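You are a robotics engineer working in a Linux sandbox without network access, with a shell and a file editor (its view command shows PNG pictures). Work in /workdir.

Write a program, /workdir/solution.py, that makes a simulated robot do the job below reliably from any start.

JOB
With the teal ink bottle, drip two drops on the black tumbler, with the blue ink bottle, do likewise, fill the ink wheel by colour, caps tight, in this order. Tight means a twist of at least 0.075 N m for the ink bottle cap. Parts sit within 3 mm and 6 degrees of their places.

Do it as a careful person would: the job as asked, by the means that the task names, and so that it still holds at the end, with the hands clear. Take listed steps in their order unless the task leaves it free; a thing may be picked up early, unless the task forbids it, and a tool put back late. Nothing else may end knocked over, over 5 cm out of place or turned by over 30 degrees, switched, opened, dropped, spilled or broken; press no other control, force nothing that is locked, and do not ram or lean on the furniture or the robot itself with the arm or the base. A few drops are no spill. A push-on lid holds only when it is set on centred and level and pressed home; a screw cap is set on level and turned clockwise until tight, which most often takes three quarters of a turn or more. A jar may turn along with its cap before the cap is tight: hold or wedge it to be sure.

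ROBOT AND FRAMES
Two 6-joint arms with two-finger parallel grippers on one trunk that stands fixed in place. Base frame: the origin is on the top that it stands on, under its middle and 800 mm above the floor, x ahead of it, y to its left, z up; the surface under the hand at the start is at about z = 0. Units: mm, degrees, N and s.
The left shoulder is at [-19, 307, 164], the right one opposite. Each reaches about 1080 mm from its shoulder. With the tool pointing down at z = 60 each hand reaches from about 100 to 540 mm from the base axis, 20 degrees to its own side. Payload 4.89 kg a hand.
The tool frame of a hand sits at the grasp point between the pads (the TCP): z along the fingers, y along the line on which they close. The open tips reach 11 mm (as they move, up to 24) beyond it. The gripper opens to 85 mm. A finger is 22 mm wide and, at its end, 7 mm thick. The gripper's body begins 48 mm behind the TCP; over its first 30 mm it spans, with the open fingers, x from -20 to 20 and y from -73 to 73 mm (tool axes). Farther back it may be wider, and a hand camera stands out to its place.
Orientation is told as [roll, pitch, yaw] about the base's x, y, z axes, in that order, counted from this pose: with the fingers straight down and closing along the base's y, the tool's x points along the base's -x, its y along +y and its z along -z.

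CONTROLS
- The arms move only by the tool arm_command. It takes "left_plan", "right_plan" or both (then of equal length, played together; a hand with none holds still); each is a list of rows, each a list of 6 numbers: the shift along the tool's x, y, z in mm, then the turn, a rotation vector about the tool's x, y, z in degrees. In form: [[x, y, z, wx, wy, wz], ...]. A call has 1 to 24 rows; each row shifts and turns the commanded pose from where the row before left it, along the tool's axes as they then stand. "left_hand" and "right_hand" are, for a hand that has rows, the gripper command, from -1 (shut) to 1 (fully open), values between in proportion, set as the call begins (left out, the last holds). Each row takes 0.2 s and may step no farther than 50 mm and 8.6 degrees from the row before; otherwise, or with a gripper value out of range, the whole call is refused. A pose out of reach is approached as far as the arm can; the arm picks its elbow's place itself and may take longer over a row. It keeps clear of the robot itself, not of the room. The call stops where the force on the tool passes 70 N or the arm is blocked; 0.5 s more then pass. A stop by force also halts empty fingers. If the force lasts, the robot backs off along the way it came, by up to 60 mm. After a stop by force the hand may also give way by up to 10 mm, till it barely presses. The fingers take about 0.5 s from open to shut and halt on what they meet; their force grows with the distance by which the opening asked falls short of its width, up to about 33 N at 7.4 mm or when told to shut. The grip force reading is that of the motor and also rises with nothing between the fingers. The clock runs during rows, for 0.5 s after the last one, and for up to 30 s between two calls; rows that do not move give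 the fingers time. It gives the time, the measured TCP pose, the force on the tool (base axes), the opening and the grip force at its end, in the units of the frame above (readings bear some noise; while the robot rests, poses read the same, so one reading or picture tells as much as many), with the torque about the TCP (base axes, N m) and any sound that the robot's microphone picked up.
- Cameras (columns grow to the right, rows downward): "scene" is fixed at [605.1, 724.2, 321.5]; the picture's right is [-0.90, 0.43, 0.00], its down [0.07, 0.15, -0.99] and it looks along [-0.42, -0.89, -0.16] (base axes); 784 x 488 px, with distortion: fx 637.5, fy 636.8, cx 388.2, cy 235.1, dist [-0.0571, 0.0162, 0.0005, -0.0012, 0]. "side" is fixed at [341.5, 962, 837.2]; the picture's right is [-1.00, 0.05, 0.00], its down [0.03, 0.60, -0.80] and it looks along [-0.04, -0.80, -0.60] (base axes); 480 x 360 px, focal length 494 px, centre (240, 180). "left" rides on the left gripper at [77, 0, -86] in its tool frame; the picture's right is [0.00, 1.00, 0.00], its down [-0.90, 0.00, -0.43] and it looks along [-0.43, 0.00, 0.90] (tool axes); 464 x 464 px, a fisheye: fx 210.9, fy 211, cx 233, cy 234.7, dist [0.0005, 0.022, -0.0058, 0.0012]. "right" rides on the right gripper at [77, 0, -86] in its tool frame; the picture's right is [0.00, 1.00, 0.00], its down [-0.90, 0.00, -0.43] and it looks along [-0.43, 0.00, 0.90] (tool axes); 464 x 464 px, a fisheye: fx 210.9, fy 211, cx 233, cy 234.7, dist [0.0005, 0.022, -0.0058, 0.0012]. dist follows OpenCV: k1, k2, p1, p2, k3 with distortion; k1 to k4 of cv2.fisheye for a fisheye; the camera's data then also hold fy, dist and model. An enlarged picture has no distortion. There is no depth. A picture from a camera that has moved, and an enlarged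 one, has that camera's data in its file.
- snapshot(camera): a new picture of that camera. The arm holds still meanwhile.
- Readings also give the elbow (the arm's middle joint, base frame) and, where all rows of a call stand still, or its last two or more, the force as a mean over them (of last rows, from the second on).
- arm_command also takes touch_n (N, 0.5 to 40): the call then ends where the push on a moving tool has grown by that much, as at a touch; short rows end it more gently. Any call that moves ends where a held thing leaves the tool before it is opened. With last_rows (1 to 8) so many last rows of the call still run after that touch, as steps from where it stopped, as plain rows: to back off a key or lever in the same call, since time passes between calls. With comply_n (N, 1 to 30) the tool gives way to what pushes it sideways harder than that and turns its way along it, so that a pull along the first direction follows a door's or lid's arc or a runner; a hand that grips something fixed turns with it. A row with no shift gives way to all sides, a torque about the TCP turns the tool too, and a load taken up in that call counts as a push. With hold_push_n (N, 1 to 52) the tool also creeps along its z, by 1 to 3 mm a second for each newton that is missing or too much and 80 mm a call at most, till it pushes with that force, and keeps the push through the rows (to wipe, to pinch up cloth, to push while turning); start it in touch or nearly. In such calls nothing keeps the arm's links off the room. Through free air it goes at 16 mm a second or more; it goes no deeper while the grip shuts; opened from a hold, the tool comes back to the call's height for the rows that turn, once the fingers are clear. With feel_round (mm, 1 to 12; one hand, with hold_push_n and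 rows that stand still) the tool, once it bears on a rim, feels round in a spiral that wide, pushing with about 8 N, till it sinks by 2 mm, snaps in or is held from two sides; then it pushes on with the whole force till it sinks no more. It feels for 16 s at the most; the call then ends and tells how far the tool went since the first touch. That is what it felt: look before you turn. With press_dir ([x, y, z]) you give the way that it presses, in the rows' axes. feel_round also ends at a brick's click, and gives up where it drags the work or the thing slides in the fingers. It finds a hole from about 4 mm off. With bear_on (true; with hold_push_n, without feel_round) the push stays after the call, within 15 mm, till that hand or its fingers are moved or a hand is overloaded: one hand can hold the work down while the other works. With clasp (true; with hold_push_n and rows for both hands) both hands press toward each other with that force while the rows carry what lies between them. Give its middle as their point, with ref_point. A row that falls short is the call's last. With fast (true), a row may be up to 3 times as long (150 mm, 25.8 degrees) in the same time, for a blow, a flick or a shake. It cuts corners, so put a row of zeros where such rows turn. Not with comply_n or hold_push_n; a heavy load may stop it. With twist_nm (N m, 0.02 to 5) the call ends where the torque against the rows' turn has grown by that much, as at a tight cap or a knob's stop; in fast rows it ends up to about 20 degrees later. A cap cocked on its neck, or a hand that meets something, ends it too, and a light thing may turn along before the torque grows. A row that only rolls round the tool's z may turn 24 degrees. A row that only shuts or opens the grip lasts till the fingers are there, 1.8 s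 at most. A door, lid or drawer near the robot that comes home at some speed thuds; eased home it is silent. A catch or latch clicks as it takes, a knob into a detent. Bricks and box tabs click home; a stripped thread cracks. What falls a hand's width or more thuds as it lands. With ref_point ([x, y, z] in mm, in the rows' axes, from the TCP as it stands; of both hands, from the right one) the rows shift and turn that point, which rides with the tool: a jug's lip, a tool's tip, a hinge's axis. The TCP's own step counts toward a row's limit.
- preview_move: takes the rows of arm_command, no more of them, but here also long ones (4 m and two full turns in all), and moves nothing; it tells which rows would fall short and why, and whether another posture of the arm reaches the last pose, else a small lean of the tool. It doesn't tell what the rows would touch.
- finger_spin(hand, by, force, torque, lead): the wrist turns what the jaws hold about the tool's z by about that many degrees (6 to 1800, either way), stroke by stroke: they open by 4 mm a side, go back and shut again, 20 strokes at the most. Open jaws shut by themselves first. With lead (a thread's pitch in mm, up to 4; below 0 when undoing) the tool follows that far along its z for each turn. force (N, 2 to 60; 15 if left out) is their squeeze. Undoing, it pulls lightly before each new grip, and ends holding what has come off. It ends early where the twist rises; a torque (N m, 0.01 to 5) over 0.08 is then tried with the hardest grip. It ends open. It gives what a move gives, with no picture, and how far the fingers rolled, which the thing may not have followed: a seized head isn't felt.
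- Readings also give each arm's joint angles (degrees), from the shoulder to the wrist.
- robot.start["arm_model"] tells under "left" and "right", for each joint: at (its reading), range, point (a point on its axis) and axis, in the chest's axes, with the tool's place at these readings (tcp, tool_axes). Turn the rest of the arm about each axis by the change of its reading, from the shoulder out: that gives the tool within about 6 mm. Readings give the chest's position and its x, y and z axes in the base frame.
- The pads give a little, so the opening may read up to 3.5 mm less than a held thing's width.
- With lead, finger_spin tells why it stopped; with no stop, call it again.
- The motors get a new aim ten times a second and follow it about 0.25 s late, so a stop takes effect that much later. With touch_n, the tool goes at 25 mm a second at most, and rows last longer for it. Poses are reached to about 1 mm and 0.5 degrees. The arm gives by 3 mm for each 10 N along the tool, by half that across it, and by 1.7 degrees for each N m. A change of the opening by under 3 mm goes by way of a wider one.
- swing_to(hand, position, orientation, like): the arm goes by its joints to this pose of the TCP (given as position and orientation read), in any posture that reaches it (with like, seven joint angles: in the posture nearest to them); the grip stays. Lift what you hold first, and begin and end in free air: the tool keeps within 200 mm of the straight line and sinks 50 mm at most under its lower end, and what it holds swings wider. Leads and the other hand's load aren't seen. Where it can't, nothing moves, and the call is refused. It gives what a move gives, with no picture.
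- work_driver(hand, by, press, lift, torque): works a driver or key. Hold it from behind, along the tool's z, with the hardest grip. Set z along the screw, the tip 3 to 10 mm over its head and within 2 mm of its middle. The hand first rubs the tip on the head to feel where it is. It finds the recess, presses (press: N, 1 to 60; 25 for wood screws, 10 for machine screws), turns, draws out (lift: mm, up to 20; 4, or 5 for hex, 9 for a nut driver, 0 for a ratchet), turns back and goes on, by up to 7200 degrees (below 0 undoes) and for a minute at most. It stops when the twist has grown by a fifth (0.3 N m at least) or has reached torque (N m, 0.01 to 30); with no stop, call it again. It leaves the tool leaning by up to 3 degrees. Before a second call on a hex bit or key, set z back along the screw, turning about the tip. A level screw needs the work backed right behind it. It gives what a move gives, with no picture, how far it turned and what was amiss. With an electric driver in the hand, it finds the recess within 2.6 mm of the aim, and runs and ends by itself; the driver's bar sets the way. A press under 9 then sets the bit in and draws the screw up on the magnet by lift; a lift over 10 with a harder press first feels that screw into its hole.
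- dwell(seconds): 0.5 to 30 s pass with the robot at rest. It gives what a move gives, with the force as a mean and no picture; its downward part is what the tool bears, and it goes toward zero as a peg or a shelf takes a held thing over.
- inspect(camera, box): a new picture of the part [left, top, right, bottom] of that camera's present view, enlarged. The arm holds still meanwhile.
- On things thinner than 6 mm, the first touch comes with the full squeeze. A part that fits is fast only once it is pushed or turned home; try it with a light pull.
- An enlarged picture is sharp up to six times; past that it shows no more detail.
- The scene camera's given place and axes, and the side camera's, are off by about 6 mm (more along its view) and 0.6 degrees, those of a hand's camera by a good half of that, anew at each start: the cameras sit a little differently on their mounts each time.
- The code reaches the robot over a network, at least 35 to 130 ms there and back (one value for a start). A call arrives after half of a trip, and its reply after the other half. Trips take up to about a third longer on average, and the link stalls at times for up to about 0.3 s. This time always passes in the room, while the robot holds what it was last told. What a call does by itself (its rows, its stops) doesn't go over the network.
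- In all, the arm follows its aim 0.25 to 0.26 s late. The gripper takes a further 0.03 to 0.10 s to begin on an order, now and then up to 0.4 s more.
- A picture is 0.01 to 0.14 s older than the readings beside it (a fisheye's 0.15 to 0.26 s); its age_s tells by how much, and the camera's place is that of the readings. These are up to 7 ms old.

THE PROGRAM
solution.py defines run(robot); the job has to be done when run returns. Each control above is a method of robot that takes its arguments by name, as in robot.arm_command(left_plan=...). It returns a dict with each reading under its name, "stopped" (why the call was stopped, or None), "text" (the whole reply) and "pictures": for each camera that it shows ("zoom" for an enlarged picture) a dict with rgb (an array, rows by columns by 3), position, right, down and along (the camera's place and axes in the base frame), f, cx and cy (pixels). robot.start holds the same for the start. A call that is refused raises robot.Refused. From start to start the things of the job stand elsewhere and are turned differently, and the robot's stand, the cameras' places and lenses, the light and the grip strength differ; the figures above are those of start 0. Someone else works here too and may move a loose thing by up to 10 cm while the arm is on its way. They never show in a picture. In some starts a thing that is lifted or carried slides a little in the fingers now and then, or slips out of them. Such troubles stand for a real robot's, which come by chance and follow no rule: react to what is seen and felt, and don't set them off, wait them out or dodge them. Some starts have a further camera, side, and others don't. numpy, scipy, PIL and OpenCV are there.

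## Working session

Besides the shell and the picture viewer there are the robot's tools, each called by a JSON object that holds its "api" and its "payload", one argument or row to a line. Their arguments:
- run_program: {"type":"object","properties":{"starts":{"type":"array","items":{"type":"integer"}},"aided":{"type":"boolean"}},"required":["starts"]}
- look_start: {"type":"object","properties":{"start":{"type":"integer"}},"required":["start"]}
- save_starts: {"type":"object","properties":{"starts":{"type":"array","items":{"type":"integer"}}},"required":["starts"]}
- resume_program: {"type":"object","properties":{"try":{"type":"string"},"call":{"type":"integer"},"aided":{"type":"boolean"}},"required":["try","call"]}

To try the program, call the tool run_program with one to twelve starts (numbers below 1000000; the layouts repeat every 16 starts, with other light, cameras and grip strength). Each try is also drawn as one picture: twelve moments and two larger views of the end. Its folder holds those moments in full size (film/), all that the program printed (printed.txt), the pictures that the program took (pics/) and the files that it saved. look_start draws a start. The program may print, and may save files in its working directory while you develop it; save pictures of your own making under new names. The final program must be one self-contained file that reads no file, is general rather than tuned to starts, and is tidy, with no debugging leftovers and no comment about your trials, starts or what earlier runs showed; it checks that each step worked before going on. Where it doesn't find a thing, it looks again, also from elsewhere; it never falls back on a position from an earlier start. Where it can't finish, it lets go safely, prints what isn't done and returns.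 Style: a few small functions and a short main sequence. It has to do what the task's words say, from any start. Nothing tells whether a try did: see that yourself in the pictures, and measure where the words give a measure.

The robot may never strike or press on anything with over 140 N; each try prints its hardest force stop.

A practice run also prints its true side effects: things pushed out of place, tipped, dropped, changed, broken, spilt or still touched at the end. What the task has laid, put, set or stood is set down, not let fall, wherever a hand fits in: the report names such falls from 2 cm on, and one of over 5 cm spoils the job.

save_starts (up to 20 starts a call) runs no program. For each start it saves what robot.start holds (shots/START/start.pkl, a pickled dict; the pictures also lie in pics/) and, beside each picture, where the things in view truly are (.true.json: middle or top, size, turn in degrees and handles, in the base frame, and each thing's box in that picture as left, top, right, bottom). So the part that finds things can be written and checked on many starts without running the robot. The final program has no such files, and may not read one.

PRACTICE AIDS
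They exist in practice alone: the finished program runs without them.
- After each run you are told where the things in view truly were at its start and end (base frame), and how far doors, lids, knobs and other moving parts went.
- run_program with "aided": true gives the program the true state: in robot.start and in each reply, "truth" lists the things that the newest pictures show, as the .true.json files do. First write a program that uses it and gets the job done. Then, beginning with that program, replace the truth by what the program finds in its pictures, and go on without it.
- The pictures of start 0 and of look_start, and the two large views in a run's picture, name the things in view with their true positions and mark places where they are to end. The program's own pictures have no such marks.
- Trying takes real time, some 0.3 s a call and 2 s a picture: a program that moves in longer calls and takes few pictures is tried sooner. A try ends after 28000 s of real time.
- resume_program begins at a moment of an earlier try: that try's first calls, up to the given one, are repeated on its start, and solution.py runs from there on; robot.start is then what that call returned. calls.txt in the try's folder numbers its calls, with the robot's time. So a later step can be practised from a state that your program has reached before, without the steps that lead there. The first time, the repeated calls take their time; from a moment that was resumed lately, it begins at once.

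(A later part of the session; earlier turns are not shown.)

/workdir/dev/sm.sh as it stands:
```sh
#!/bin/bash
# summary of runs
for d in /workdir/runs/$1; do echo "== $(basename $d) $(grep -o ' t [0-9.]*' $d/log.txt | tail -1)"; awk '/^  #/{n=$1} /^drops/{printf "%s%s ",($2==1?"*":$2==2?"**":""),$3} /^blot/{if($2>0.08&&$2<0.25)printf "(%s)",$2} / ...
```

{"api": "run_program", "payload": {
  "starts": [76,92,107,109,162,166,205,206,209,201]
}}

```text
start 76: the program ran to its end; ended at 790 s after 461 calls; force stops 0; side effects: ink deep sea blue on the floor; picture: runs/066_start76/film.png
truly, at the start (base frame, mm): teal ink bottle middle [215.0, -200.0, 43.0], turned -72.0 degrees; black tumbler middle [350.0, 135.0, 96.0], turned 0.0 degrees; blue ink bottle middle [206.0, -254.0, 43.0], turned -70.0 degrees; red ink bottle middle [297.0, -142.0, 43.0], turned -142.0 degrees; orange ink bottle middle [274.0, -198.0, 43.0], turned -85.0 degrees; yellow ink bottle middle [345.0, -324.0, 43.0], turned -14.0 degrees; green ink bottle middle [290.0, -264.0, 43.0], turned -96.0 degrees; purple ink bottle middle [207.0, -316.0, 43.0], turned -89.0 degrees; pink ink bottle middle [238.0, -409.0, 13.0], turned -93.0 degrees; white ink bottle middle [232.0, -142.0, 43.0], turned -84.0 degrees; ink bottle cap middle [167.0, -173.0, 17.0], turned -91.0 degrees; ink bottle cap middle [157.0, -229.0, 17.0], turned -90.0 degrees; white tumbler middle [675.0, -439.0, 285.0], turned -90.0 degrees; pink foam arm middle [675.0, -435.0, 175.0], turned -90.0 degrees; lid middle [535.0, -180.0, 83.0], turned -65.0 degrees; alcohol spray bottle trigger middle [649.0, -550.0, 180.0], turned to -0.0 degrees (shut 0.0, open 20.0)
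truly, at the end (base frame, mm): teal ink bottle middle [128.0, 13.0, 43.0], turned -73.0 degrees; black tumbler middle [350.0, 134.0, 96.0], turned 0.0 degrees; blue ink bottle middle [-930.0, 99.0, -786.0], turned 88.0 degrees; red ink bottle middle [297.0, -142.0, 43.0], turned -142.0 degrees; orange ink bottle middle [274.0, -198.0, 43.0], turned -85.0 degrees; yellow ink bottle middle [345.0, -324.0, 43.0], turned -14.0 degrees; green ink bottle middle [290.0, -264.0, 43.0], turned -96.0 degrees; purple ink bottle middle [207.0, -316.0, 43.0], turned -89.0 degrees; pink ink bottle middle [238.0, -409.0, 13.0], turned -93.0 degrees; white ink bottle middle [232.0, -142.0, 43.0], turned -84.0 degrees; ink bottle cap middle [167.0, -173.0, 17.0], turned -91.0 degrees; ink bottle cap middle [157.0, -229.0, 17.0], turned -90.0 degrees; turner arm middle [350.0, 244.0, 96.0], turned 0.0 degrees; parchment sheet middle [367.0, 89.0, 1.0], its own corners [[202.0, 270.0, 0.0], [228.0, -113.0, 5.0], [532.0, -92.0, 5.0], [505.0, 291.0, 0.0]], 100% lying open; drive socket middle [350.0, 403.0, 96.0], turned to 11983.1 degrees (shut 0.0, open 360.0); ink bottle cap middle [297.0, -142.0, 73.0], turned -142.0 degrees
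truly, parts that move: alcohol spray bottle trigger turns from 0 (shut) to 20 (open) degrees: -0 at the start, -0 to -0 on the way, -0 at the end; drive socket turns from 0 (shut) to 360 (open) degrees: 359.3 at the start, 359.3 to 11983.1 on the way, 11983.1 at the end; dial turns from 0 (shut) to 355 (open) degrees: 0 at the start, 0 to 0 on the way, 0 at the end; turner switch turns from -12 (shut) to 12 (open) degrees: 12 at the start, 12 to 12 on the way, 12 at the end
Trouble: a thing has slipped in the fingers
Trouble: stopped in row 8 (left hand): the held thing left the tool; the commanded pose is now the measured one
Trouble: a thing has slipped in the fingers
Trouble: a thing has slipped in the fingers
Not done: teal, teal, teal, teal, blue, blue

start 92: the program ran to its end; ended at 613 s after 359 calls; force stops 0; side effects: none; picture: runs/066_start92/film.png
truly, at the start (base frame, mm): teal ink bottle middle [215.0, -200.0, 43.0], turned -72.0 degrees; black tumbler middle [350.0, 135.0, 96.0], turned 0.0 degrees; blue ink bottle middle [206.0, -254.0, 43.0], turned -70.0 degrees; red ink bottle middle [297.0, -142.0, 43.0], turned -142.0 degrees; orange ink bottle middle [274.0, -198.0, 43.0], turned -85.0 degrees; yellow ink bottle middle [345.0, -324.0, 43.0], turned -14.0 degrees; green ink bottle middle [290.0, -264.0, 43.0], turned -96.0 degrees; purple ink bottle middle [207.0, -316.0, 43.0], turned -89.0 degrees; pink ink bottle middle [238.0, -409.0, 13.0], turned -93.0 degrees; white ink bottle middle [232.0, -142.0, 43.0], turned -84.0 degrees; ink bottle cap middle [167.0, -173.0, 17.0], turned -91.0 degrees; ink bottle cap middle [157.0, -229.0, 17.0], turned -90.0 degrees; heat gun switch middle [368.0, -563.0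, 49.0], slid to 0.0 (shut 0.0, open 16.0); white tumbler middle [675.0, -439.0, 285.0], turned -90.0 degrees; pink foam arm middle [675.0, -435.0, 175.0], turned -90.0 degrees; heat gun middle [396.0, -520.0, 28.0], turned 60.0 degrees
truly, at the end (base frame, mm): teal ink bottle middle [127.0, 15.0, 43.0], turned -161.0 degrees; black tumbler middle [350.0, 134.0, 96.0], turned 180.0 degrees; blue ink bottle middle [167.0, 5.0, 43.0], turned -165.0 degrees; red ink bottle middle [297.0, -142.0, 43.0], turned -142.0 degrees; orange ink bottle middle [274.0, -198.0, 43.0], turned -85.0 degrees; yellow ink bottle middle [345.0, -324.0, 43.0], turned -14.0 degrees; green ink bottle middle [290.0, -264.0, 43.0], turned -96.0 degrees; purple ink bottle middle [207.0, -316.0, 43.0], turned -89.0 degrees; pink ink bottle middle [238.0, -409.0, 13.0], turned -93.0 degrees; white ink bottle middle [232.0, -142.0, 43.0], turned -84.0 degrees; ink bottle cap middle [167.0, -173.0, 17.0], turned -91.0 degrees; ink bottle cap middle [157.0, -229.0, 17.0], turned -90.0 degrees; ink bottle cap middle [232.0, -142.0, 73.0], turned -84.0 degrees; ink bottle cap middle [297.0, -142.0, 73.0], turned -142.0 degrees; ink bottle cap middle [274.0, -198.0, 73.0], turned -85.0 degrees; turner arm middle [350.0, 245.0, 96.0], turned 180.0 degrees
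truly, parts that move: heat gun switch slides from 0 (shut) to 16 (open) mm: 0 at the start, 0 to 0 on the way, 0 at the end; drive socket turns from 0 (shut) to 360 (open) degrees: 380.8 at the start, 380.8 to 9190.1 on the way, 9190.1 at the end; turner switch turns from -12 (shut) to 12 (open) degrees: 12 at the start, 12 to 12 on the way, 12 at the end; dial turns from 0 (shut) to 355 (open) degrees: 0 at the start, 0 to 0 on the way, 0 at the end
Trouble: a thing has slipped in the fingers
Trouble: a thing is not where it was
Not done: teal, teal, teal, teal, blue, blue, blue, blue

start 107: the program ran to its end; ended at 656 s after 414 calls; force stops 0; side effects: none; picture: runs/066_start107/film.png
truly, at the start (base frame, mm): teal ink bottle middle [226.0, -210.0, 43.0], turned -168.0 degrees; black tumbler middle [350.0, 135.0, 96.0], turned 0.0 degrees; blue ink bottle middle [246.0, -271.0, 43.0], turned -169.0 degrees; red ink bottle middle [307.0, -132.0, 43.0], turned -96.0 degrees; orange ink bottle middle [283.0, -209.0, 43.0], turned -87.0 degrees; yellow ink bottle middle [365.0, -324.0, 43.0], turned -105.0 degrees; green ink bottle middle [299.0, -329.0, 43.0], turned -173.0 degrees; purple ink bottle middle [251.0, -320.0, 43.0], turned 98.0 degrees; pink ink bottle middle [165.0, -308.0, 43.0], turned -105.0 degrees; white ink bottle middle [186.0, -119.0, 43.0], turned -52.0 degrees; ink bottle cap middle [159.0, -188.0, 17.0], turned -89.0 degrees; ink bottle cap middle [162.0, -233.0, 17.0], turned -90.0 degrees; lid middle [535.0, -180.0, 83.0], turned -65.0 degrees; dial middle [550.0, -120.0, 48.0], turned to 0.0 degrees (shut 0.0, open 355.0); ring light button middle [706.0, 46.0, 52.0], slid to -0.0 (shut 0.0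, open 3.0); ink bottle cap middle [251.0, -320.0, 73.0], turned 98.0 degrees
truly, at the end (base frame, mm): teal ink bottle middle [126.0, 15.0, 43.0], turned -65.0 degrees; black tumbler middle [350.0, 134.0, 96.0], turned -180.0 degrees; blue ink bottle middle [167.0, 5.0, 43.0], turned -157.0 degrees; red ink bottle middle [307.0, -132.0, 43.0], turned -96.0 degrees; orange ink bottle middle [283.0, -209.0, 43.0], turned -87.0 degrees; yellow ink bottle middle [365.0, -324.0, 43.0], turned -105.0 degrees; green ink bottle middle [299.0, -329.0, 43.0], turned -173.0 degrees; purple ink bottle middle [251.0, -320.0, 43.0], turned 98.0 degrees; pink ink bottle middle [165.0, -308.0, 43.0], turned -105.0 degrees; white ink bottle middle [186.0, -119.0, 43.0], turned -52.0 degrees; ink bottle cap middle [159.0, -188.0, 17.0], turned -89.0 degrees; ink bottle cap middle [162.0, -233.0, 17.0], turned -90.0 degrees; ink bottle cap middle [186.0, -119.0, 73.0], turned -52.0 degrees; ink bottle cap middle [307.0, -132.0, 73.0], turned -96.0 degrees; turner arm middle [350.0, 244.0, 96.0], turned -180.0 degrees; ink bottle cap middle [283.0, -209.0, 73.0], turned -87.0 degrees
truly, parts that move: dial turns from 0 (shut) to 355 (open) degrees: 0 at the start, 0 to 0 on the way, 0 at the end; ring light button slides from 0 (shut) to 3 (open) mm: -0 at the start, -0 to -0 on the way, -0 at the end; drive socket turns from 0 (shut) to 360 (open) degrees: 2416.9 at the start, 2416.9 to 9850.7 on the way, 9850.7 at the end; turner switch turns from -12 (shut) to 12 (open) degrees: 12 at the start, 12 to 12 on the way, 12 at the end
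Trouble: a thing has slipped in the fingers
Trouble: a thing has slipped in the fingers
Not done: teal, teal, teal, teal, blue, blue, blue, blue

start 109: the program ran to its end; ended at 543 s after 336 calls; force stops 0; side effects: ink teal on the floor; picture: runs/066_start109/film.png
truly, at the start (base frame, mm): teal ink bottle middle [208.0, -203.0, 43.0], turned -69.0 degrees; black tumbler middle [350.0, 135.0, 96.0], turned 0.0 degrees; blue ink bottle middle [245.0, -273.0, 43.0], turned 71.0 degrees; red ink bottle middle [285.0, -165.0, 43.0], turned 113.0 degrees; orange ink bottle middle [264.0, -219.0, 43.0], turned -79.0 degrees; yellow ink bottle middle [294.0, -274.0, 43.0], turned -92.0 degrees; green ink bottle middle [422.0, -329.0, 43.0], turned 163.0 degrees; purple ink bottle middle [217.0, -331.0, 43.0], turned -67.0 degrees; pink ink bottle middle [176.0, -394.0, 43.0], turned 95.0 degrees; white ink bottle middle [194.0, -87.0, 43.0], turned -57.0 degrees; ink bottle cap middle [158.0, -179.0, 17.0], turned -87.0 degrees; ink bottle cap middle [162.0, -233.0, 17.0], turned -90.0 degrees; alcohol spray bottle trigger middle [649.0, -550.0, 180.0], turned to -0.0 degrees (shut 0.0, open 20.0); white tumbler middle [675.0, -439.0, 285.0], turned -90.0 degrees; pink foam arm middle [675.0, -435.0, 175.0], turned -90.0 degrees; lid middle [535.0, -180.0, 83.0], turned -65.0 degrees
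truly, at the end (base frame, mm): teal ink bottle middle [194.0, 294.0, -786.0], turned 123.0 degrees; black tumbler middle [350.0, 134.0, 96.0], turned 180.0 degrees; blue ink bottle middle [245.0, -273.0, 43.0], turned 71.0 degrees; red ink bottle middle [285.0, -165.0, 43.0], turned 113.0 degrees; orange ink bottle middle [264.0, -219.0, 43.0], turned -79.0 degrees; yellow ink bottle middle [294.0, -274.0, 43.0], turned -92.0 degrees; green ink bottle middle [422.0, -329.0, 43.0], turned 163.0 degrees; purple ink bottle middle [217.0, -331.0, 43.0], turned -67.0 degrees; pink ink bottle middle [176.0, -394.0, 43.0], turned 95.0 degrees; white ink bottle middle [194.0, -87.0, 43.0], turned -57.0 degrees; ink bottle cap middle [158.0, -179.0, 17.0], turned -87.0 degrees; ink bottle cap middle [162.0, -233.0, 17.0], turned -90.0 degrees; lid middle [535.0, -180.0, 83.0], turned -65.0 degrees; dial middle [550.0, -120.0, 48.0], turned to 0.0 degrees (shut 0.0, open 355.0); kitchen timer middle [550.0, -120.0, 17.0], turned -90.0 degrees; glitter jar middle [535.0, -180.0, 43.0], turned -65.0 degrees
truly, parts that move: alcohol spray bottle trigger turns from 0 (shut) to 20 (open) degrees: -0 at the start, -0 to -0 on the way, -0 at the end; drive socket turns from 0 (shut) to 360 (open) degrees: 353.2 at the start, 353.2 to 6727 on the way, 6727 at the end; dial turns from 0 (shut) to 355 (open) degrees: 0 at the start, 0 to 0 on the way, 0 at the end
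Trouble: a thing has slipped in the fingers
Trouble: the teal bottle is not in sight
Trouble: the teal bottle is not in sight
Trouble: the teal bottle is not in sight
Done.

start 162: the program ran to its end; ended at 443 s after 259 calls; force stops 0; side effects: none; picture: runs/066_start162/film.png
truly, at the start (base frame, mm): teal ink bottle middle [223.0, -201.0, 43.0], turned -82.0 degrees; black tumbler middle [350.0, 135.0, 96.0], turned 0.0 degrees; blue ink bottle middle [211.0, -258.0, 43.0], turned -70.0 degrees; red ink bottle middle [275.0, -173.0, 43.0], turned 78.0 degrees; orange ink bottle middle [363.0, -347.0, 43.0], turned -89.0 degrees; yellow ink bottle middle [297.0, -229.0, 43.0], turned -81.0 degrees; green ink bottle middle [283.0, -277.0, 43.0], turned -88.0 degrees; purple ink bottle middle [184.0, -313.0, 43.0], turned -62.0 degrees; pink ink bottle middle [234.0, -380.0, 43.0], turned 95.0 degrees; white ink bottle middle [187.0, -99.0, 43.0], turned -85.0 degrees; ink bottle cap middle [180.0, -166.0, 17.0], turned -101.0 degrees; ink bottle cap middle [162.0, -233.0, 17.0], turned -90.0 degrees; ink bottle cap middle [299.0, -397.0, 73.0], turned -106.0 degrees; ink bottle cap middle [234.0, -380.0, 73.0], turned 95.0 degrees; ink bottle cap middle [363.0, -347.0, 73.0], turned -89.0 degrees; ink bottle cap middle [283.0, -277.0, 73.0], turned -88.0 degrees
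truly, at the end (base frame, mm): teal ink bottle middle [127.0, 13.0, 43.0], turned -173.0 degrees; black tumbler middle [350.0, 134.0, 96.0], turned 180.0 degrees; blue ink bottle middle [167.0, 4.0, 43.0], turned -69.0 degrees; red ink bottle middle [275.0, -173.0, 43.0], turned 78.0 degrees; orange ink bottle middle [363.0, -347.0, 43.0], turned -89.0 degrees; yellow ink bottle middle [297.0, -229.0, 43.0], turned -81.0 degrees; green ink bottle middle [283.0, -277.0, 43.0], turned -88.0 degrees; purple ink bottle middle [184.0, -313.0, 43.0], turned -62.0 degrees; pink ink bottle middle [234.0, -380.0, 43.0], turned 95.0 degrees; white ink bottle middle [187.0, -99.0, 43.0], turned -85.0 degrees; ink bottle cap middle [180.0, -166.0, 17.0], turned -101.0 degrees; ink bottle cap middle [162.0, -233.0, 17.0], turned -90.0 degrees; ink bottle cap middle [187.0, -99.0, 73.0], turned -85.0 degrees; ink bottle cap middle [275.0, -173.0, 73.0], turned 78.0 degrees; turner arm middle [350.0, 245.0, 96.0], turned 180.0 degrees; parchment sheet middle [365.0, 89.0, 1.0], its own corners [[202.0, 272.0, 0.0], [224.0, -112.0, 5.0], [529.0, -94.0, 5.0], [505.0, 290.0, 0.0]], 100% lying open
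truly, parts that move: drive socket turns from 0 (shut) to 360 (open) degrees: 360.2 at the start, 360.2 to 6611.9 on the way, 6611.9 at the end; dial turns from 0 (shut) to 355 (open) degrees: 0 at the start, 0 to 0 on the way, 0 at the end; turner switch turns from -12 (shut) to 12 (open) degrees: 12 at the start, 12 to 12 on the way, 12 at the end
Trouble: stopped in row 5 (left hand): the held thing left the tool; the commanded pose is now the measured one
Not done: teal, teal, teal, teal, blue, blue, blue, blue

start 166: the program ran to its end; ended at 263 s after 163 calls; force stops 0; side effects: none; picture: runs/066_start166/film.png
truly, at the start (base frame, mm): teal ink bottle middle [211.0, -201.0, 43.0], turned -71.0 degrees; black tumbler middle [350.0, 135.0, 96.0], turned 0.0 degrees; blue ink bottle middle [211.0, -258.0, 43.0], turned -70.0 degrees; red ink bottle middle [289.0, -163.0, 43.0], turned 6.0 degrees; orange ink bottle middle [285.0, -217.0, 43.0], turned 136.0 degrees; yellow ink bottle middle [361.0, -337.0, 43.0], turned -89.0 degrees; green ink bottle middle [270.0, -273.0, 43.0], turned -77.0 degrees; purple ink bottle middle [154.0, -296.0, 43.0], turned -72.0 degrees; pink ink bottle middle [215.0, -377.0, 43.0], turned -105.0 degrees; white ink bottle middle [196.0, -129.0, 43.0], turned -98.0 degrees; ink bottle cap middle [162.0, -175.0, 17.0], turned -90.0 degrees; ink bottle cap middle [162.0, -233.0, 17.0], turned -90.0 degrees; ink bottle cap middle [270.0, -273.0, 73.0], turned -77.0 degrees; ink bottle cap middle [215.0, -377.0, 73.0], turned -105.0 degrees; ink bottle cap middle [285.0, -217.0, 73.0], turned 136.0 degrees; ink bottle cap middle [154.0, -296.0, 73.0], turned -72.0 degrees
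truly, at the end (base frame, mm): teal ink bottle middle [127.0, 17.0, 43.0], turned -160.0 degrees; black tumbler middle [350.0, 134.0, 96.0], turned 0.0 degrees; blue ink bottle middle [167.0, 6.0, 43.0], turned -70.0 degrees; red ink bottle middle [289.0, -163.0, 43.0], turned 6.0 degrees; orange ink bottle middle [285.0, -217.0, 43.0], turned 136.0 degrees; yellow ink bottle middle [361.0, -337.0, 43.0], turned -89.0 degrees; green ink bottle middle [270.0, -273.0, 43.0], turned -77.0 degrees; purple ink bottle middle [154.0, -296.0, 43.0], turned -72.0 degrees; pink ink bottle middle [215.0, -377.0, 43.0], turned -105.0 degrees; white ink bottle middle [196.0, -129.0, 43.0], turned -98.0 degrees; ink bottle cap middle [162.0, -175.0, 17.0], turned -90.0 degrees; ink bottle cap middle [162.0, -233.0, 17.0], turned -90.0 degrees; ink bottle cap middle [196.0, -129.0, 73.0], turned -98.0 degrees; ink bottle cap middle [289.0, -163.0, 73.0], turned 6.0 degrees; turner arm middle [350.0, 245.0, 96.0], turned 0.0 degrees; parchment sheet middle [365.0, 89.0, 1.0], its own corners [[202.0, 272.0, 0.0], [224.0, -112.0, 5.0], [529.0, -94.0, 5.0], [506.0, 290.0, 0.0]], 100% lying open
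truly, parts that move: drive socket turns from 0 (shut) to 360 (open) degrees: 329 at the start, 329 to 3922 on the way, 3922 at the end; dial turns from 0 (shut) to 355 (open) degrees: 0 at the start, 0 to 0 on the way, 0 at the end; turner switch turns from -12 (shut) to 12 (open) degrees: 12 at the start, 12 to 12 on the way, 12 at the end
Not done: teal, teal, teal, teal, blue, blue, blue, blue

start 205: the program ran to its end; ended at 312 s after 195 calls; force stops 0; side effects: none; picture: runs/066_start205/film.png
truly, at the start (base frame, mm): teal ink bottle middle [208.0, -203.0, 43.0], turned -69.0 degrees; black tumbler middle [350.0, 135.0, 96.0], turned 0.0 degrees; blue ink bottle middle [245.0, -273.0, 43.0], turned 71.0 degrees; red ink bottle middle [285.0, -165.0, 43.0], turned 113.0 degrees; orange ink bottle middle [264.0, -219.0, 43.0], turned -79.0 degrees; yellow ink bottle middle [294.0, -274.0, 43.0], turned -92.0 degrees; green ink bottle middle [422.0, -329.0, 43.0], turned 163.0 degrees; purple ink bottle middle [217.0, -331.0, 43.0], turned -67.0 degrees; pink ink bottle middle [176.0, -394.0, 43.0], turned 95.0 degrees; white ink bottle middle [194.0, -87.0, 43.0], turned -57.0 degrees; ink bottle cap middle [158.0, -179.0, 17.0], turned -87.0 degrees; ink bottle cap middle [162.0, -233.0, 17.0], turned -90.0 degrees; lid middle [535.0, -180.0, 83.0], turned -65.0 degrees; dial middle [550.0, -120.0, 48.0], turned to 0.0 degrees (shut 0.0, open 355.0); kitchen timer middle [550.0, -120.0, 17.0], turned -90.0 degrees; ink bottle cap middle [299.0, -397.0, 73.0], turned -106.0 degrees
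truly, at the end (base frame, mm): teal ink bottle middle [129.0, 13.0, 43.0], turned -68.0 degrees; black tumbler middle [350.0, 134.0, 96.0], turned 0.0 degrees; blue ink bottle middle [165.0, 5.0, 43.0], turned 92.0 degrees; red ink bottle middle [285.0, -165.0, 43.0], turned 113.0 degrees; orange ink bottle middle [264.0, -219.0, 43.0], turned -79.0 degrees; yellow ink bottle middle [294.0, -274.0, 43.0], turned -92.0 degrees; green ink bottle middle [422.0, -329.0, 43.0], turned 163.0 degrees; purple ink bottle middle [217.0, -331.0, 43.0], turned -67.0 degrees; pink ink bottle middle [176.0, -394.0, 43.0], turned 95.0 degrees; white ink bottle middle [124.0, 73.0, 43.0], turned -146.0 degrees; ink bottle cap middle [158.0, -179.0, 17.0], turned -87.0 degrees; ink bottle cap middle [162.0, -233.0, 17.0], turned -90.0 degrees; ink bottle cap middle [124.0, 73.0, 73.0], turned -146.0 degrees; ink bottle cap middle [285.0, -165.0, 73.0], turned 113.0 degrees; turner arm middle [350.0, 245.0, 96.0], turned 0.0 degrees; ink bottle cap middle [264.0, -219.0, 73.0], turned -79.0 degrees
truly, parts that move: dial turns from 0 (shut) to 355 (open) degrees: 0 at the start, 0 to 0 on the way, 0 at the end; drive socket turns from 0 (shut) to 360 (open) degrees: 371.3 at the start, 371.3 to 4649 on the way, 4649 at the end; turner switch turns from -12 (shut) to 12 (open) degrees: 12 at the start, 12 to 12 on the way, 12 at the end
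Not done: teal, teal, teal, teal, blue, blue, blue, blue

start 206: the program ran to its end; ended at 422 s after 261 calls; force stops 0; side effects: none; picture: runs/066_start206/film.png
truly, at the start (base frame, mm): teal ink bottle middle [216.0, -198.0, 43.0], turned -72.0 degrees; black tumbler middle [350.0, 135.0, 96.0], turned 0.0 degrees; blue ink bottle middle [213.0, -272.0, 43.0], turned -67.0 degrees; red ink bottle middle [290.0, -178.0, 43.0], turned -104.0 degrees; orange ink bottle middle [384.0, -341.0, 43.0], turned -95.0 degrees; yellow ink bottle middle [293.0, -271.0, 43.0], turned -122.0 degrees; green ink bottle middle [272.0, -333.0, 43.0], turned 30.0 degrees; purple ink bottle middle [216.0, -327.0, 43.0], turned 5.0 degrees; pink ink bottle middle [221.0, -404.0, 43.0], turned 8.0 degrees; white ink bottle middle [215.0, -146.0, 43.0], turned -102.0 degrees; ink bottle cap middle [167.0, -171.0, 17.0], turned -91.0 degrees; ink bottle cap middle [163.0, -250.0, 17.0], turned -86.0 degrees; white tumbler middle [675.0, -439.0, 285.0], turned -90.0 degrees; pink foam arm middle [675.0, -435.0, 175.0], turned -90.0 degrees; alcohol spray bottle trigger middle [649.0, -550.0, 180.0], turned to -0.0 degrees (shut 0.0, open 20.0); green foam arm middle [675.0, -326.0, 175.0], turned -90.0 degrees
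truly, at the end (base frame, mm): teal ink bottle middle [127.0, 14.0, 43.0], turned -161.0 degrees; black tumbler middle [350.0, 134.0, 96.0], turned 180.0 degrees; blue ink bottle middle [164.0, 4.0, 43.0], turned -168.0 degrees; red ink bottle middle [290.0, -178.0, 43.0], turned -104.0 degrees; orange ink bottle middle [384.0, -341.0, 43.0], turned -95.0 degrees; yellow ink bottle middle [293.0, -271.0, 43.0], turned -122.0 degrees; green ink bottle middle [272.0, -333.0, 43.0], turned 30.0 degrees; purple ink bottle middle [216.0, -327.0, 43.0], turned 5.0 degrees; pink ink bottle middle [221.0, -404.0, 43.0], turned 8.0 degrees; white ink bottle middle [215.0, -146.0, 43.0], turned -102.0 degrees; ink bottle cap middle [167.0, -171.0, 17.0], turned -91.0 degrees; ink bottle cap middle [163.0, -250.0, 17.0], turned -86.0 degrees; ink bottle cap middle [215.0, -146.0, 73.0], turned -102.0 degrees; ink bottle cap middle [290.0, -178.0, 73.0], turned -104.0 degrees; turner arm middle [350.0, 245.0, 96.0], turned 180.0 degrees; parchment sheet middle [365.0, 89.0, 1.0], its own corners [[202.0, 272.0, 0.0], [224.0, -112.0, 5.0], [529.0, -94.0, 5.0], [506.0, 290.0, 0.0]], 100% lying open
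truly, parts that move: alcohol spray bottle trigger turns from 0 (shut) to 20 (open) degrees: -0 at the start, -0 to -0 on the way, -0 at the end; drive socket turns from 0 (shut) to 360 (open) degrees: 365.2 at the start, 365.2 to 6332 on the way, 6332 at the end; dial turns from 0 (shut) to 355 (open) degrees: 0 at the start, 0 to 0 on the way, 0 at the end
Trouble: stopped in row 4 (left hand): the held thing left the tool; the commanded pose is now the measured one
Not done: teal, teal, teal, teal, blue, blue, blue, blue

start 209: the program ran to its end; ended at 461 s after 288 calls; force stops 0; side effects: none; picture: runs/066_start209/film.png
truly, at the start (base frame, mm): teal ink bottle middle [226.0, -184.0, 43.0], turned -64.0 degrees; black tumbler middle [350.0, 135.0, 96.0], turned 0.0 degrees; blue ink bottle middle [212.0, -242.0, 43.0], turned -76.0 degrees; red ink bottle middle [305.0, -138.0, 43.0], turned 169.0 degrees; orange ink bottle middle [290.0, -211.0, 43.0], turned -80.0 degrees; yellow ink bottle middle [347.0, -312.0, 43.0], turned -107.0 degrees; green ink bottle middle [419.0, -337.0, 43.0], turned -70.0 degrees; purple ink bottle middle [237.0, -315.0, 43.0], turned -82.0 degrees; pink ink bottle middle [163.0, -322.0, 43.0], turned -93.0 degrees; white ink bottle middle [192.0, -119.0, 43.0], turned -79.0 degrees; ink bottle cap middle [174.0, -164.0, 17.0], turned -83.0 degrees; ink bottle cap middle [166.0, -212.0, 17.0], turned -96.0 degrees; ink bottle cap middle [299.0, -397.0, 73.0], turned -106.0 degrees; ink bottle cap middle [347.0, -312.0, 73.0], turned -107.0 degrees; ink bottle cap middle [237.0, -315.0, 73.0], turned -82.0 degrees; ink bottle cap middle [419.0, -337.0, 73.0], turned -70.0 degrees
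truly, at the end (base frame, mm): teal ink bottle middle [126.0, 13.0, 43.0], turned -155.0 degrees; black tumbler middle [350.0, 134.0, 96.0], turned -180.0 degrees; blue ink bottle middle [166.0, 4.0, 43.0], turned -3.0 degrees; red ink bottle middle [306.0, -138.0, 43.0], turned 169.0 degrees; orange ink bottle middle [290.0, -211.0, 43.0], turned -80.0 degrees; yellow ink bottle middle [347.0, -312.0, 43.0], turned -107.0 degrees; green ink bottle middle [419.0, -337.0, 43.0], turned -70.0 degrees; purple ink bottle middle [237.0, -315.0, 43.0], turned -82.0 degrees; pink ink bottle middle [163.0, -322.0, 43.0], turned -93.0 degrees; white ink bottle middle [192.0, -119.0, 43.0], turned -79.0 degrees; ink bottle cap middle [174.0, -164.0, 17.0], turned -83.0 degrees; ink bottle cap middle [166.0, -212.0, 17.0], turned -96.0 degrees; ink bottle cap middle [192.0, -119.0, 73.0], turned -79.0 degrees; ink bottle cap middle [306.0, -138.0, 73.0], turned 169.0 degrees; turner arm middle [350.0, 245.0, 96.0], turned -180.0 degrees; parchment sheet middle [365.0, 89.0, 1.0], its own corners [[201.0, 272.0, 0.0], [224.0, -112.0, 5.0], [528.0, -94.0, 5.0], [505.0, 290.0, 0.0]], 100% lying open
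truly, parts that move: drive socket turns from 0 (shut) to 360 (open) degrees: 599.3 at the start, 599.3 to 6902.6 on the way, 6902.6 at the end; turner switch turns from -12 (shut) to 12 (open) degrees: 12 at the start, 12 to 12 on the way, 12 at the end
Trouble: a thing has slipped in the fingers
Not done: teal, teal, teal, teal, blue, blue, blue, blue

start 201: the program ran to its end; ended at 805 s after 471 calls; force stops 0; side effects: ink deep sea blue on the floor; picture: runs/066_start201/film.png
truly, at the start (base frame, mm): teal ink bottle middle [211.0, -204.0, 43.0], turned -61.0 degrees; black tumbler middle [350.0, 135.0, 96.0], turned 0.0 degrees; blue ink bottle middle [215.0, -275.0, 43.0], turned -69.0 degrees; red ink bottle middle [297.0, -177.0, 43.0], turned -90.0 degrees; orange ink bottle middle [276.0, -232.0, 43.0], turned -65.0 degrees; yellow ink bottle middle [277.0, -287.0, 43.0], turned -32.0 degrees; green ink bottle middle [361.0, -341.0, 43.0], turned -106.0 degrees; purple ink bottle middle [179.0, -327.0, 43.0], turned 2.0 degrees; pink ink bottle middle [244.0, -352.0, 43.0], turned 79.0 degrees; white ink bottle middle [240.0, -142.0, 43.0], turned -88.0 degrees; ink bottle cap middle [159.0, -187.0, 17.0], turned -80.0 degrees; ink bottle cap middle [166.0, -252.0, 17.0], turned -89.0 degrees; lid middle [535.0, -180.0, 83.0], turned -65.0 degrees; dial middle [550.0, -120.0, 48.0], turned to 0.0 degrees (shut 0.0, open 355.0); lid middle [535.0, -255.0, 83.0], turned -92.0 degrees; glitter jar middle [535.0, -180.0, 43.0], turned -65.0 degrees
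truly, at the end (base frame, mm): teal ink bottle middle [128.0, 14.0, 43.0], turned -100.0 degrees; black tumbler middle [350.0, 134.0, 96.0], turned 180.0 degrees; blue ink bottle middle [-144.0, -358.0, -786.0], turned 98.0 degrees; red ink bottle middle [297.0, -177.0, 43.0], turned -90.0 degrees; orange ink bottle middle [276.0, -232.0, 43.0], turned -65.0 degrees; yellow ink bottle middle [277.0, -287.0, 43.0], turned -32.0 degrees; green ink bottle middle [361.0, -341.0, 43.0], turned -106.0 degrees; purple ink bottle middle [179.0, -327.0, 43.0], turned 2.0 degrees; pink ink bottle middle [244.0, -352.0, 43.0], turned 79.0 degrees; white ink bottle middle [240.0, -142.0, 43.0], turned -88.0 degrees; ink bottle cap middle [159.0, -187.0, 17.0], turned -80.0 degrees; ink bottle cap middle [166.0, -252.0, 17.0], turned -89.0 degrees; turner arm middle [350.0, 244.0, 96.0], turned 180.0 degrees; parchment sheet middle [365.0, 89.0, 1.0], its own corners [[202.0, 272.0, 0.0], [224.0, -112.0, 5.0], [529.0, -94.0, 5.0], [506.0, 290.0, 0.0]], 100% lying open; drive socket middle [350.0, 403.0, 96.0], turned to 12213.4 degrees (shut 0.0, open 360.0); turner switch middle [350.0, 454.0, 141.0], turned to 12.0 degrees (shut -12.0, open 12.0)
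truly, parts that move: dial turns from 0 (shut) to 355 (open) degrees: 0 at the start, 0 to 0 on the way, 0 at the end; drive socket turns from 0 (shut) to 360 (open) degrees: 346.9 at the start, 346.9 to 12213.4 on the way, 12213.4 at the end; turner switch turns from -12 (shut) to 12 (open) degrees: 12 at the start, 12 to 12 on the way, 12 at the end
Trouble: a thing has slipped in the fingers
Trouble: a thing has slipped in the fingers
Trouble: something is in the way of the fingers
Trouble: a thing has slipped in the fingers
Not done: teal, teal, teal, teal, blue, blue, blue
```

```bash
cd /workdir && dev/sm.sh '066_*' | cut -c1-900; python3 dev/t49.py '066_*'
```

```text
== 066_start107  t 655.8
| 0.5:4.7/4.8 0.75:4.3/4.8 1:4.5/5.0 1.25:4.7/8.8 
   #85 a thing has slipped in the fingers
| 0.5:3.5/3.6 0.75:3.6/3.5 1:2.9/5.8 1.25:5.7/5.3 1.5:6.4/5.5 *1.75:3.8/8.2 
   #203 a thing has slipped in the fingers
| 0.5:3.9/4.6 0.75:4.3/5.2 1:5.2/5.4 1.25:4.0/8.0 *1.25:4.4/8.6 1.25:4.3/8.7 *1.25:4.3/8.5 1.25:3.8/8.6 1.25:4.4/8.6 *1.25:4.1/8.5 | 0.5:3.6/3.8 0.75:4.2/5.9 1:5.6/5.3 1.25:6.0/5.4 *1.5:5.7/8.9 1.5:3.8/8.6 1.5:4.6/8.6 *1.5:4.3/8.6 1.5:3.6/8.6 1.5:3.7/8.2 *1.5:4.2/8.7 1.5:4.0/8.3 *1.5:4.2/7.9 
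== 066_start109  t 543.1
| 0.5:3.5/3.5 0.75:2.8/3.2 1:3.0/3.9 1.25:2.8/5.5 
   #87 a thing has slipped in the fingers

   #168 the teal bottle is not in sight

   #256 the teal bottle is not in sight

   #334 the teal bottle is not in sight

== 066_start162  t 442.6

   #70 stopped in row 5 (left hand): the held thing left the tool; the comman
| *0.5:4.5/9.6 0.5:4.6/9.1 *0.5:4.8/9.8 0.5:4.7/9.4 *0.5:4.5/9.4 0.5:4.9/9.2 *0.5:4.7/9.7 | *0.5:4.6/9.1 0.5:4.9/9.3 *0.5:4.8/9.3 0.5:5.0/9.0 *0.5:4.1/8.9 0.5:4.3/9.4 *0.5:4.9/9.2 
== 066_start166  t 263.0
| 0.5:5.2/7.7 *0.75:7.3/11.2 *0.75:6.0/11.0 0.75:5.4/10.8 *0.75:5.3/10.7 *0.75:5.4/10.8 | 0.5:6.7/6.7 *0.75:6.9/11.1 0.75:5.4/11.2 *0.75:5.1/10.4 0.75:5.5/10.8 *0.75:5.9/10.6 *0.75:5.5/10.6 
== 066_start201  t 805.4
| *0.5:2.7/7.5 0.5:7.1/7.1 0.75:7.6/7.4 1:7.2/7.1 1.25:6.7/7.3 *1.5:6.5/12.1 
   #97 a thing has slipped in the fingers
| 0.5:3.5/7.3 0.5:5.3/4.6 *0.75:4.6/8.3 0.75:8.0/8.7 1:7.9/7.3 1.25:7.4/7.7 *1.5:8.3/12.1 | *0.5:3.8/8.0 0.5:8.3/8.5 0.75:8.2/7.9 1:8.8/8.4 1.25:8.6/8.5 *1.5:8.1/11.9 
   #304 a thing has slipped in the fingers

   #371 something is in the way of the fingers
| *0.5:3.7/6.9 0.5:6.3/7.1 0.75:6.9/7.0 1:7.5/7.1 1.25:7.0/7.1 1.5:6.4/12.2 
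   #468 a thing has slipped in the fingers

== 066_start205  t 311.5
| 0.5:3.7/8.1 *0.5:4.0/8.2 0.5:4.4/8.1 0.5:3.8/8.2 *0.5:4.3/8.0 0.5:4.3/8.1 0.5:3.9/7.9 *0.5:3.8/8.1 0.5:3.9/7.7 0.5:3.9/8.0 *0.5:4.2/8.3 | 0.5:3.9/8.7 *0.5:4.1/8.3 0.5:4.2/8.5 *0.5:4.1/8.5 0.5:3.4/8.2 0.5:4.1/8.3 *0.5:4.2/8.1 0.5:4.0/7.9 *0.5:3.9/7.9 
== 066_start206  t 422.2
| 0.5:4.5/7.5 0.5:7.7/7.3 0.75:7.1/6.9 *1:6.8/11.2 1:5.0/10.9 *1:5.2/10.1 *1:5.4/10.6 1:5.0/10.8 *1:5.2/10.5 
   #133 stopped in row 4 (left hand): the held thing left the tool; the comman
| *0.5:5.4/9.9 0.5:5.3/10.5 *0.5:5.3/10.3 *0.5:5.3/10.0 0.5:5.7/10.6 *0.5:5.1/10.2 
== 066_start209  t 460.8
| 0.5:3.7/5.1 0.75:6.0/5.3 *1:5.0/7.9 1:3.9/8.2 1:3.7/7.8 *1:4.1/8.0 1:3.8/7.8 1:3.6/7.8 *1:4.1/8.0 1:3.3/7.9 1:3.9/7.5 *1:4.1/7.8 | 0.5:5.0/8.7 
   #149 a thing has slipped in the fingers
| 0.5:3.7/7.9 *0.5:3.6/8.4 0.5:4.0/8.5 *0.5:3.9/8.0 0.5:3.6/7.9 0.5:3.8/8.3 *0.5:3.7/7.6 0.5:3.7/7.4 *0.5:4.2/8.5 
== 066_start76  t 790.0
| *0.5:4.9/7.9 0.5:5.3/5.6 0.75:5.0/7.2 1:7.0/7.6 *1.25:8.0/11.5 
   #105 a thing has slipped in the fingers
| 0.5:5.3/8.1 0.75:7.6/7.9 *1:7.4/11.4 *1:5.9/11.6 
   #252 stopped in row 8 (left hand): the held thing left the tool; the comman
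| 0.5:4.6/4.2 *0.75:4.4/8.3 
   #332 a thing has slipped in the fingers
| 0.5:4.4/7.4 0.5:7.6/7.3 0.75:7.1/7.7 1:7.3/7.5 *1.25:7.5/11.7 
   #458 a thing has slipped in the fingers

== 066_start92  t 613.4
| 0.5:3.0/3.2 0.75:3.4/3.0 1:3.3/5.0 1.25:2.8/5.5 *1.5:2.5/6.4 1.5:2.8/7.0 *1.5:3.2/7.0 1.5:2.5/7.6 1.5:2.7/7.0 *1.5:2.7/7.0 1.5:2.8/6.8 *1.5:2.7/7.1 | 0.5:3.2/2.7 0.75:2.7/2.7 1:3.2/4.9 
   #159 a thing has slipped in the fingers

   #232 a thing is not where it was
| 0.5:3.3/5.1 0.75:5.4/5.3 1:5.2/5.3 1.25:5.1/5.1 1.5:4.3/7.1 (0.24)*1.75:4.0/9.1 1.75:4.9/9.3 *1.75:4.3/9.1 1.75:4.5/8.5 *1.75:4.4/9.3 1.75:4.7/8.7 *1.75:4.5/9.2 
runs/066_start76 49 49 [2, 5, 5, 2, 3, 7, 1]
runs/066_start92 54 54 [6, 3, 4, 3, 11, 3, 3, 3]
runs/066_start107 61 61 [12, 7, 3, 4, 6, 4, 4, 3]
runs/066_start109 29 29 [5]
runs/066_start162 34 34 [2, 3, 3, 3, 2, 3, 3, 3]
runs/066_start166 27 27 [3, 2, 3, 2, 3, 3, 3, 2]
runs/066_start201 59 59 [2, 6, 5, 5, 2, 6, 3, 6]
runs/066_start205 34 34 [3, 4, 4, 4, 3, 3, 4, 3]
runs/066_start206 35 35 [5, 3, 2, 3, 2, 3, 2, 3]
runs/066_start209 43 43 [4, 4, 4, 4, 5, 3, 4, 3]
```

```bash
cd /workdir && for d in runs/066_*; do echo "== $d"; grep -B7 "^TROUBLE.*\(slipped\|left the tool\)" $d/log.txt | grep -v "^blot\|^drops\|snapshot" | sed -E 's/ F \[[^]]*\] M [-0-9.]*//; s/ q7.*//; s/\] \[[^]]*\]/]/' | cut -c1-110; done
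```

```text
== runs/066_start107
  #82 arm_c plan=3 hand=26.0 t 138.9 [332.4  22.3 236.6] w 27.6 g 4.7
  #83 arm_c plan=4 hand=24.8 t 140.3 [334.2  65.7 236.7] w 27.6 g 8.8
  #85 arm_c plan=3 hand=26.0 t 141.8 [332.3  24.4 237.4] w 25.6 g 0.1
TROUBLE a thing has slipped in the fingers
--
  #199 arm_c plan=4 hand=24.6 t 335.0 [338.4  65.  237.3] w 27.6 g 8.2
  #201 arm_c plan=7 t 337.3 [337.  107.6 235.3] w 27.6 g 8.0
  #203 arm_c plan=3 hand=26.3 t 338.8 [334.5  66.1 235.4] w 26.1 g 0.0
TROUBLE a thing has slipped in the fingers
== runs/066_start109
  #84 arm_c plan=3 hand=26.0 t 144.4 [334.4  21.8 237.7] w 27.6 g 2.8
  #85 arm_c plan=4 hand=24.8 t 145.8 [334.4  63.2 237.1] w 27.6 g 5.5
  #87 arm_c plan=3 hand=26.0 t 147.3 [334.7  23.4 238.6] w 25.6 g 0.0
TROUBLE a thing has slipped in the fingers
== runs/066_start162
locate open teal 0.57 [181.85  -0.61   0.  ] [0. 0. 1.]
  #65 arm_c plan=12 t 123.7 [186.5  -0.7 125.4] w 46.3 g 0.1
  #66 arm_c plan=2 t 124.8 [186.5  -0.6 114.2] w 46.3 g 0.0
  #67 arm_c plan=2 t 125.8 [185.8  -2.1 113.3] w 46.3 g 0.1
  #68 arm_c plan=18 touch_n=5 t 130.0 [185.   -0.9  31.8] w 46.3 g 0.0
  #69 arm_c plan=1 hand=26.0 t 131.9 [185.   -0.9  31.7] w 27.9 g 3.6
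  #70 arm_c plan=8 t 133.4 [185.3  -0.2  94.6] w 26.3 g 0.1
TROUBLE stopped in row 5 (left hand): the held thing left the tool; the commanded pose is now the measured one
== runs/066_start166
== runs/066_start201
  #93 arm_c plan=4 hand=24.5 t 155.9 [336.  107.7 241.1] w 27.5 g 12.1
  #95 arm_c plan=7 t 158.3 [338.5 149.6 241.7] w 27.5 g 11.7
  #97 arm_c plan=3 hand=26.0 t 159.9 [339.  107.1 241.6] w 25.9 g 0.0
TROUBLE a thing has slipped in the fingers
--
  #300 arm_c plan=4 hand=24.5 t 485.8 [336.2 122.2 242.1] w 27.6 g 11.9
  #302 arm_c plan=7 t 488.2 [334.9 167.5 242.6] w 27.6 g 12.3
  #304 arm_c plan=3 hand=26.0 t 489.8 [334.7 125.7 241.8] w 26.1 g 0.1
TROUBLE a thing has slipped in the fingers
--
  #465 arm_c plan=3 hand=26.0 t 794.8 [336.5 168.3 240.1] w 27.2 g 6.4
  #466 arm_c plan=4 hand=24.5 t 796.2 [337.5 210.6 240.8] w 27.2 g 12.2
  #468 arm_c plan=3 hand=26.0 t 797.9 [335.6 170.1 241.8] w 25.8 g 0.0
TROUBLE a thing has slipped in the fingers
== runs/066_start205
== runs/066_start206
  #128 inspect
locate open blue 0.53 [180.93  -0.43   0.  ] [0. 0. 1.]
  #129 arm_c plan=12 t 206.0 [186.3  -2.8 125.6] w 46.5 g 0.1
  #130 arm_c plan=2 t 207.0 [184.8  -3.  115.3] w 46.5 g 0.0
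  #131 arm_c plan=18 touch_n=5 t 211.1 [183.3  -2.1  30.9] w 46.5 g 0.2
  #132 arm_c plan=1 hand=26.0 t 212.7 [183.3  -2.1  30.9] w 27.7 g 3.3
  #133 arm_c plan=8 t 213.9 [182.8  -2.9  69.7] w 26.0 g 0.0
TROUBLE stopped in row 4 (left hand): the held thing left the tool; the commanded pose is now the measured one
== runs/066_start209
  #146 arm_c plan=3 hand=26.0 t 233.4 [336.3  39.7 241.1] w 28.2 g 5.0
  #147 arm_c plan=4 hand=25.5 t 234.8 [337.1  79.8 240.4] w 28.2 g 8.7
  #149 arm_c plan=3 hand=26.0 t 236.4 [336.6  37.9 242.1] w 25.9 g 0.1
TROUBLE a thing has slipped in the fingers
== runs/066_start76
  #101 arm_c plan=4 hand=24.9 t 165.3 [335.3 108.1 234.5] w 27.5 g 11.5
  #103 arm_c plan=6 t 167.4 [337.  147.7 235.6] w 27.5 g 11.7
  #105 arm_c plan=3 hand=26.1 t 169.0 [336.8 105.  236.2] w 26.6 g 0.0
TROUBLE a thing has slipped in the fingers
--
locate open blue 0.54 [180.38  -0.92   0.  ] [0. 0. 1.]
  #247 arm_c plan=12 t 416.5 [183.   -1.6 125.8] w 46.4 g 0.0
  #248 arm_c plan=2 t 417.4 [181.6  -3.1 113.8] w 46.4 g 0.0
  #249 arm_c plan=2 t 418.4 [182.6  -1.8 113.8] w 46.4 g 0.1
  #250 arm_c plan=18 touch_n=5 t 422.6 [184.5  -0.7  33.1] w 46.4 g 0.0
  #251 arm_c plan=1 hand=26.0 t 423.7 [184.6  -0.8  33.1] w 27.7 g 4.3
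  #252 arm_c plan=8 t 426.1 [183.3   0.5 190.9] w 26.0 g 0.0
TROUBLE stopped in row 8 (left hand): the held thing left the tool; the commanded pose is now the measured one
--
  #328 arm_c plan=4 hand=25.6 t 558.8 [333.6  82.8 233.8] w 27.3 g 8.3
  #330 arm_c plan=7 t 561.2 [336.  122.1 237.3] w 27.3 g 8.4
  #332 arm_c plan=3 hand=26.3 t 562.7 [334.2  78.4 236.1] w 26.1 g 0.1
TROUBLE a thing has slipped in the fingers
--
  #454 arm_c plan=4 hand=24.9 t 778.6 [337.7 123.5 234.7] w 27.8 g 11.7
  #456 arm_c plan=7 t 781.0 [337.1 164.7 237.7] w 27.8 g 11.4
  #458 arm_c plan=3 hand=26.1 t 782.5 [335.5 124.6 235.7] w 26.1 g 0.1
TROUBLE a thing has slipped in the fingers
== runs/066_start92
  #156 arm_c plan=3 hand=26.0 t 258.7 [334.   38.7 237. ] w 27.6 g 3.2
  #157 arm_c plan=4 hand=25.0 t 260.1 [336.5  81.2 237.7] w 27.6 g 4.9
  #159 arm_c plan=3 hand=26.0 t 261.8 [333.8  39.6 237.2] w 26.4 g 0.1
TROUBLE a thing has slipped in the fingers
```

```bash
cd /workdir && for d in runs/05[247]_* runs/061_*; do [ -f $d/log.txt ] && echo "$(basename $d) $(awk '/^  #/{for(i=1;i<=NF;i++){if($i=="g")g=$(i+1); if($i~/^hand=/)h=substr($i,6)}} /^drops/{printf "%s%s:%s ",($2==1?"*":$2==2?"**":""),h,g}' $d/log.txt)"; done | cut -c1-330; ls runs | sed 's/_start.*//' | uniq -c | tail -16; head -c 600 runs/061_start205/calls.txt; cat dev/x4.py dev/x13.py dev/x14.py
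```

```text
      1 051
      8 052
      1 053
     12 054
      2 055
      1 056
     12 057
      1 058
      1 059
      1 060
     12 061
      1 062
      1 063
      1 064
      8 065
     10 066
1 1.8 s arm_command
2 2.9 s dwell
3 8.4 s arm_command
4 13.5 s arm_command
5 15.3 s arm_command
6 15.8 s snapshot
7 18.0 s arm_command
8 18.4 s snapshot
9 20.5 s arm_command
10 20.9 s snapshot
11 26.4 s arm_command
12 28.4 s arm_command
13 28.9 s snapshot
14 30.9 s arm_command
15 31.3 s snapshot
16 33.4 s arm_command
17 33.8 s snapshot
18 38.8 s arm_command
19 39.2 s inspect
20 42.9 s arm_command
21 43.3 s inspect
22 47.0 s arm_command
23 47.4 s inspect
24 51.0 s arm_command
25 51.5 s inspect
26 71.2 s arm_command
27 71.7 s inspect
28 73.3 s arm_command
29 73.8 s inspect
30 75.4 s arm_command
def setup(robot):
    robot = Spy(robot)
    st = dict(robot.dwell(seconds=0.5)); st['pictures'] = robot.snapshot(camera='left')['pictures']
    robot.start = st
    return robot, Hand(robot)
def force(hand, n=3):
    return np.mean([hand.robot.dwell(seconds=0.5)['left_grip_force'] for _ in range(n)])
def top_of(hand): return np.array([350, hand.position[1] + 11, 133.5])
def run(robot):
    robot, hand = setup(robot)
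    hand.angles = np.array([0., 70, 168]); ink = 'blue' if hand.position[1] > 90 else 'teal'
    print('base %.1f w %.1f' % (force(hand, 6), hand.width), hand.position); total = 0
    end = hand.position; top = top_of(hand); before = tint(hand.glance(), top, ink)
    for opening in np.arange(26, 21, -0.5):
        hand.shift(end - GLIDE * heading(90))
        hand.shift(end, stride=GLIDE / 2.5, width=opening)
        count = new_blots(before, tint(hand.glance(), top, ink)); total += count
        print('%.1f F %.1f n %d' % (opening, force(hand, 3), count), end=' | ')
        if total > 3: break
        if count:
            end = end + [0, 42 if end[1] < 170 else -126, 0]; hand.shift(end); hand.shift(end); top = top_of(hand); before = tint(hand.glance(), top, ink)
def run(robot):
    robot, hand = setup(robot)
    hand.angles = np.array([0., 70, 168]); ink = 'blue' if hand.position[1] > 90 else 'teal'
    print('base %.1f w %.1f' % (force(hand, 4), hand.width), hand.position)
    end = hand.position; strips = []
    for k, (relax, opening) in enumerate(PLAN):
        hand.shift(end); hand.shift(end); top = top_of(hand)
        for r in relax: hand.grip(r)
        low = force(hand, 3)
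        before = tint(hand.glance(), top, ink)
        hand.shift(end - GLIDE * heading(90))
        hand.shift(end, stride=GLIDE / 2.5, width=opening)
        view = hand.glance(); count = new_blots(before, tint(view, top, ink))
        print(k, relax, opening, 'F %.1f -> %.1f n %d' % (low, force(hand, 3), count))
        x, y = np.mgrid[-10:27:0.5, -GLIDE - 12:14:0.5]
        im = np.uint8(np.clip(view.colours(top + np.dstack([x, y, np.sqrt(TUMBLER_RADIUS ** 2 - x ** 2) - TUMBLER_RADIUS])) ** 0.6 * 255, 0, 255))[:, :, ::-1].copy()
        cv2.putText(im, '%d:%d' % (k, count), (2, 12), 0, 0.45, (0, 0, 255)); im[:, -2:] = 255; strips.append(im)
        cv2.imwrite('strips.png', np.hstack(strips))
        if count: end = end + [0, 42 if end[1] < 190 else -126, 0]
```

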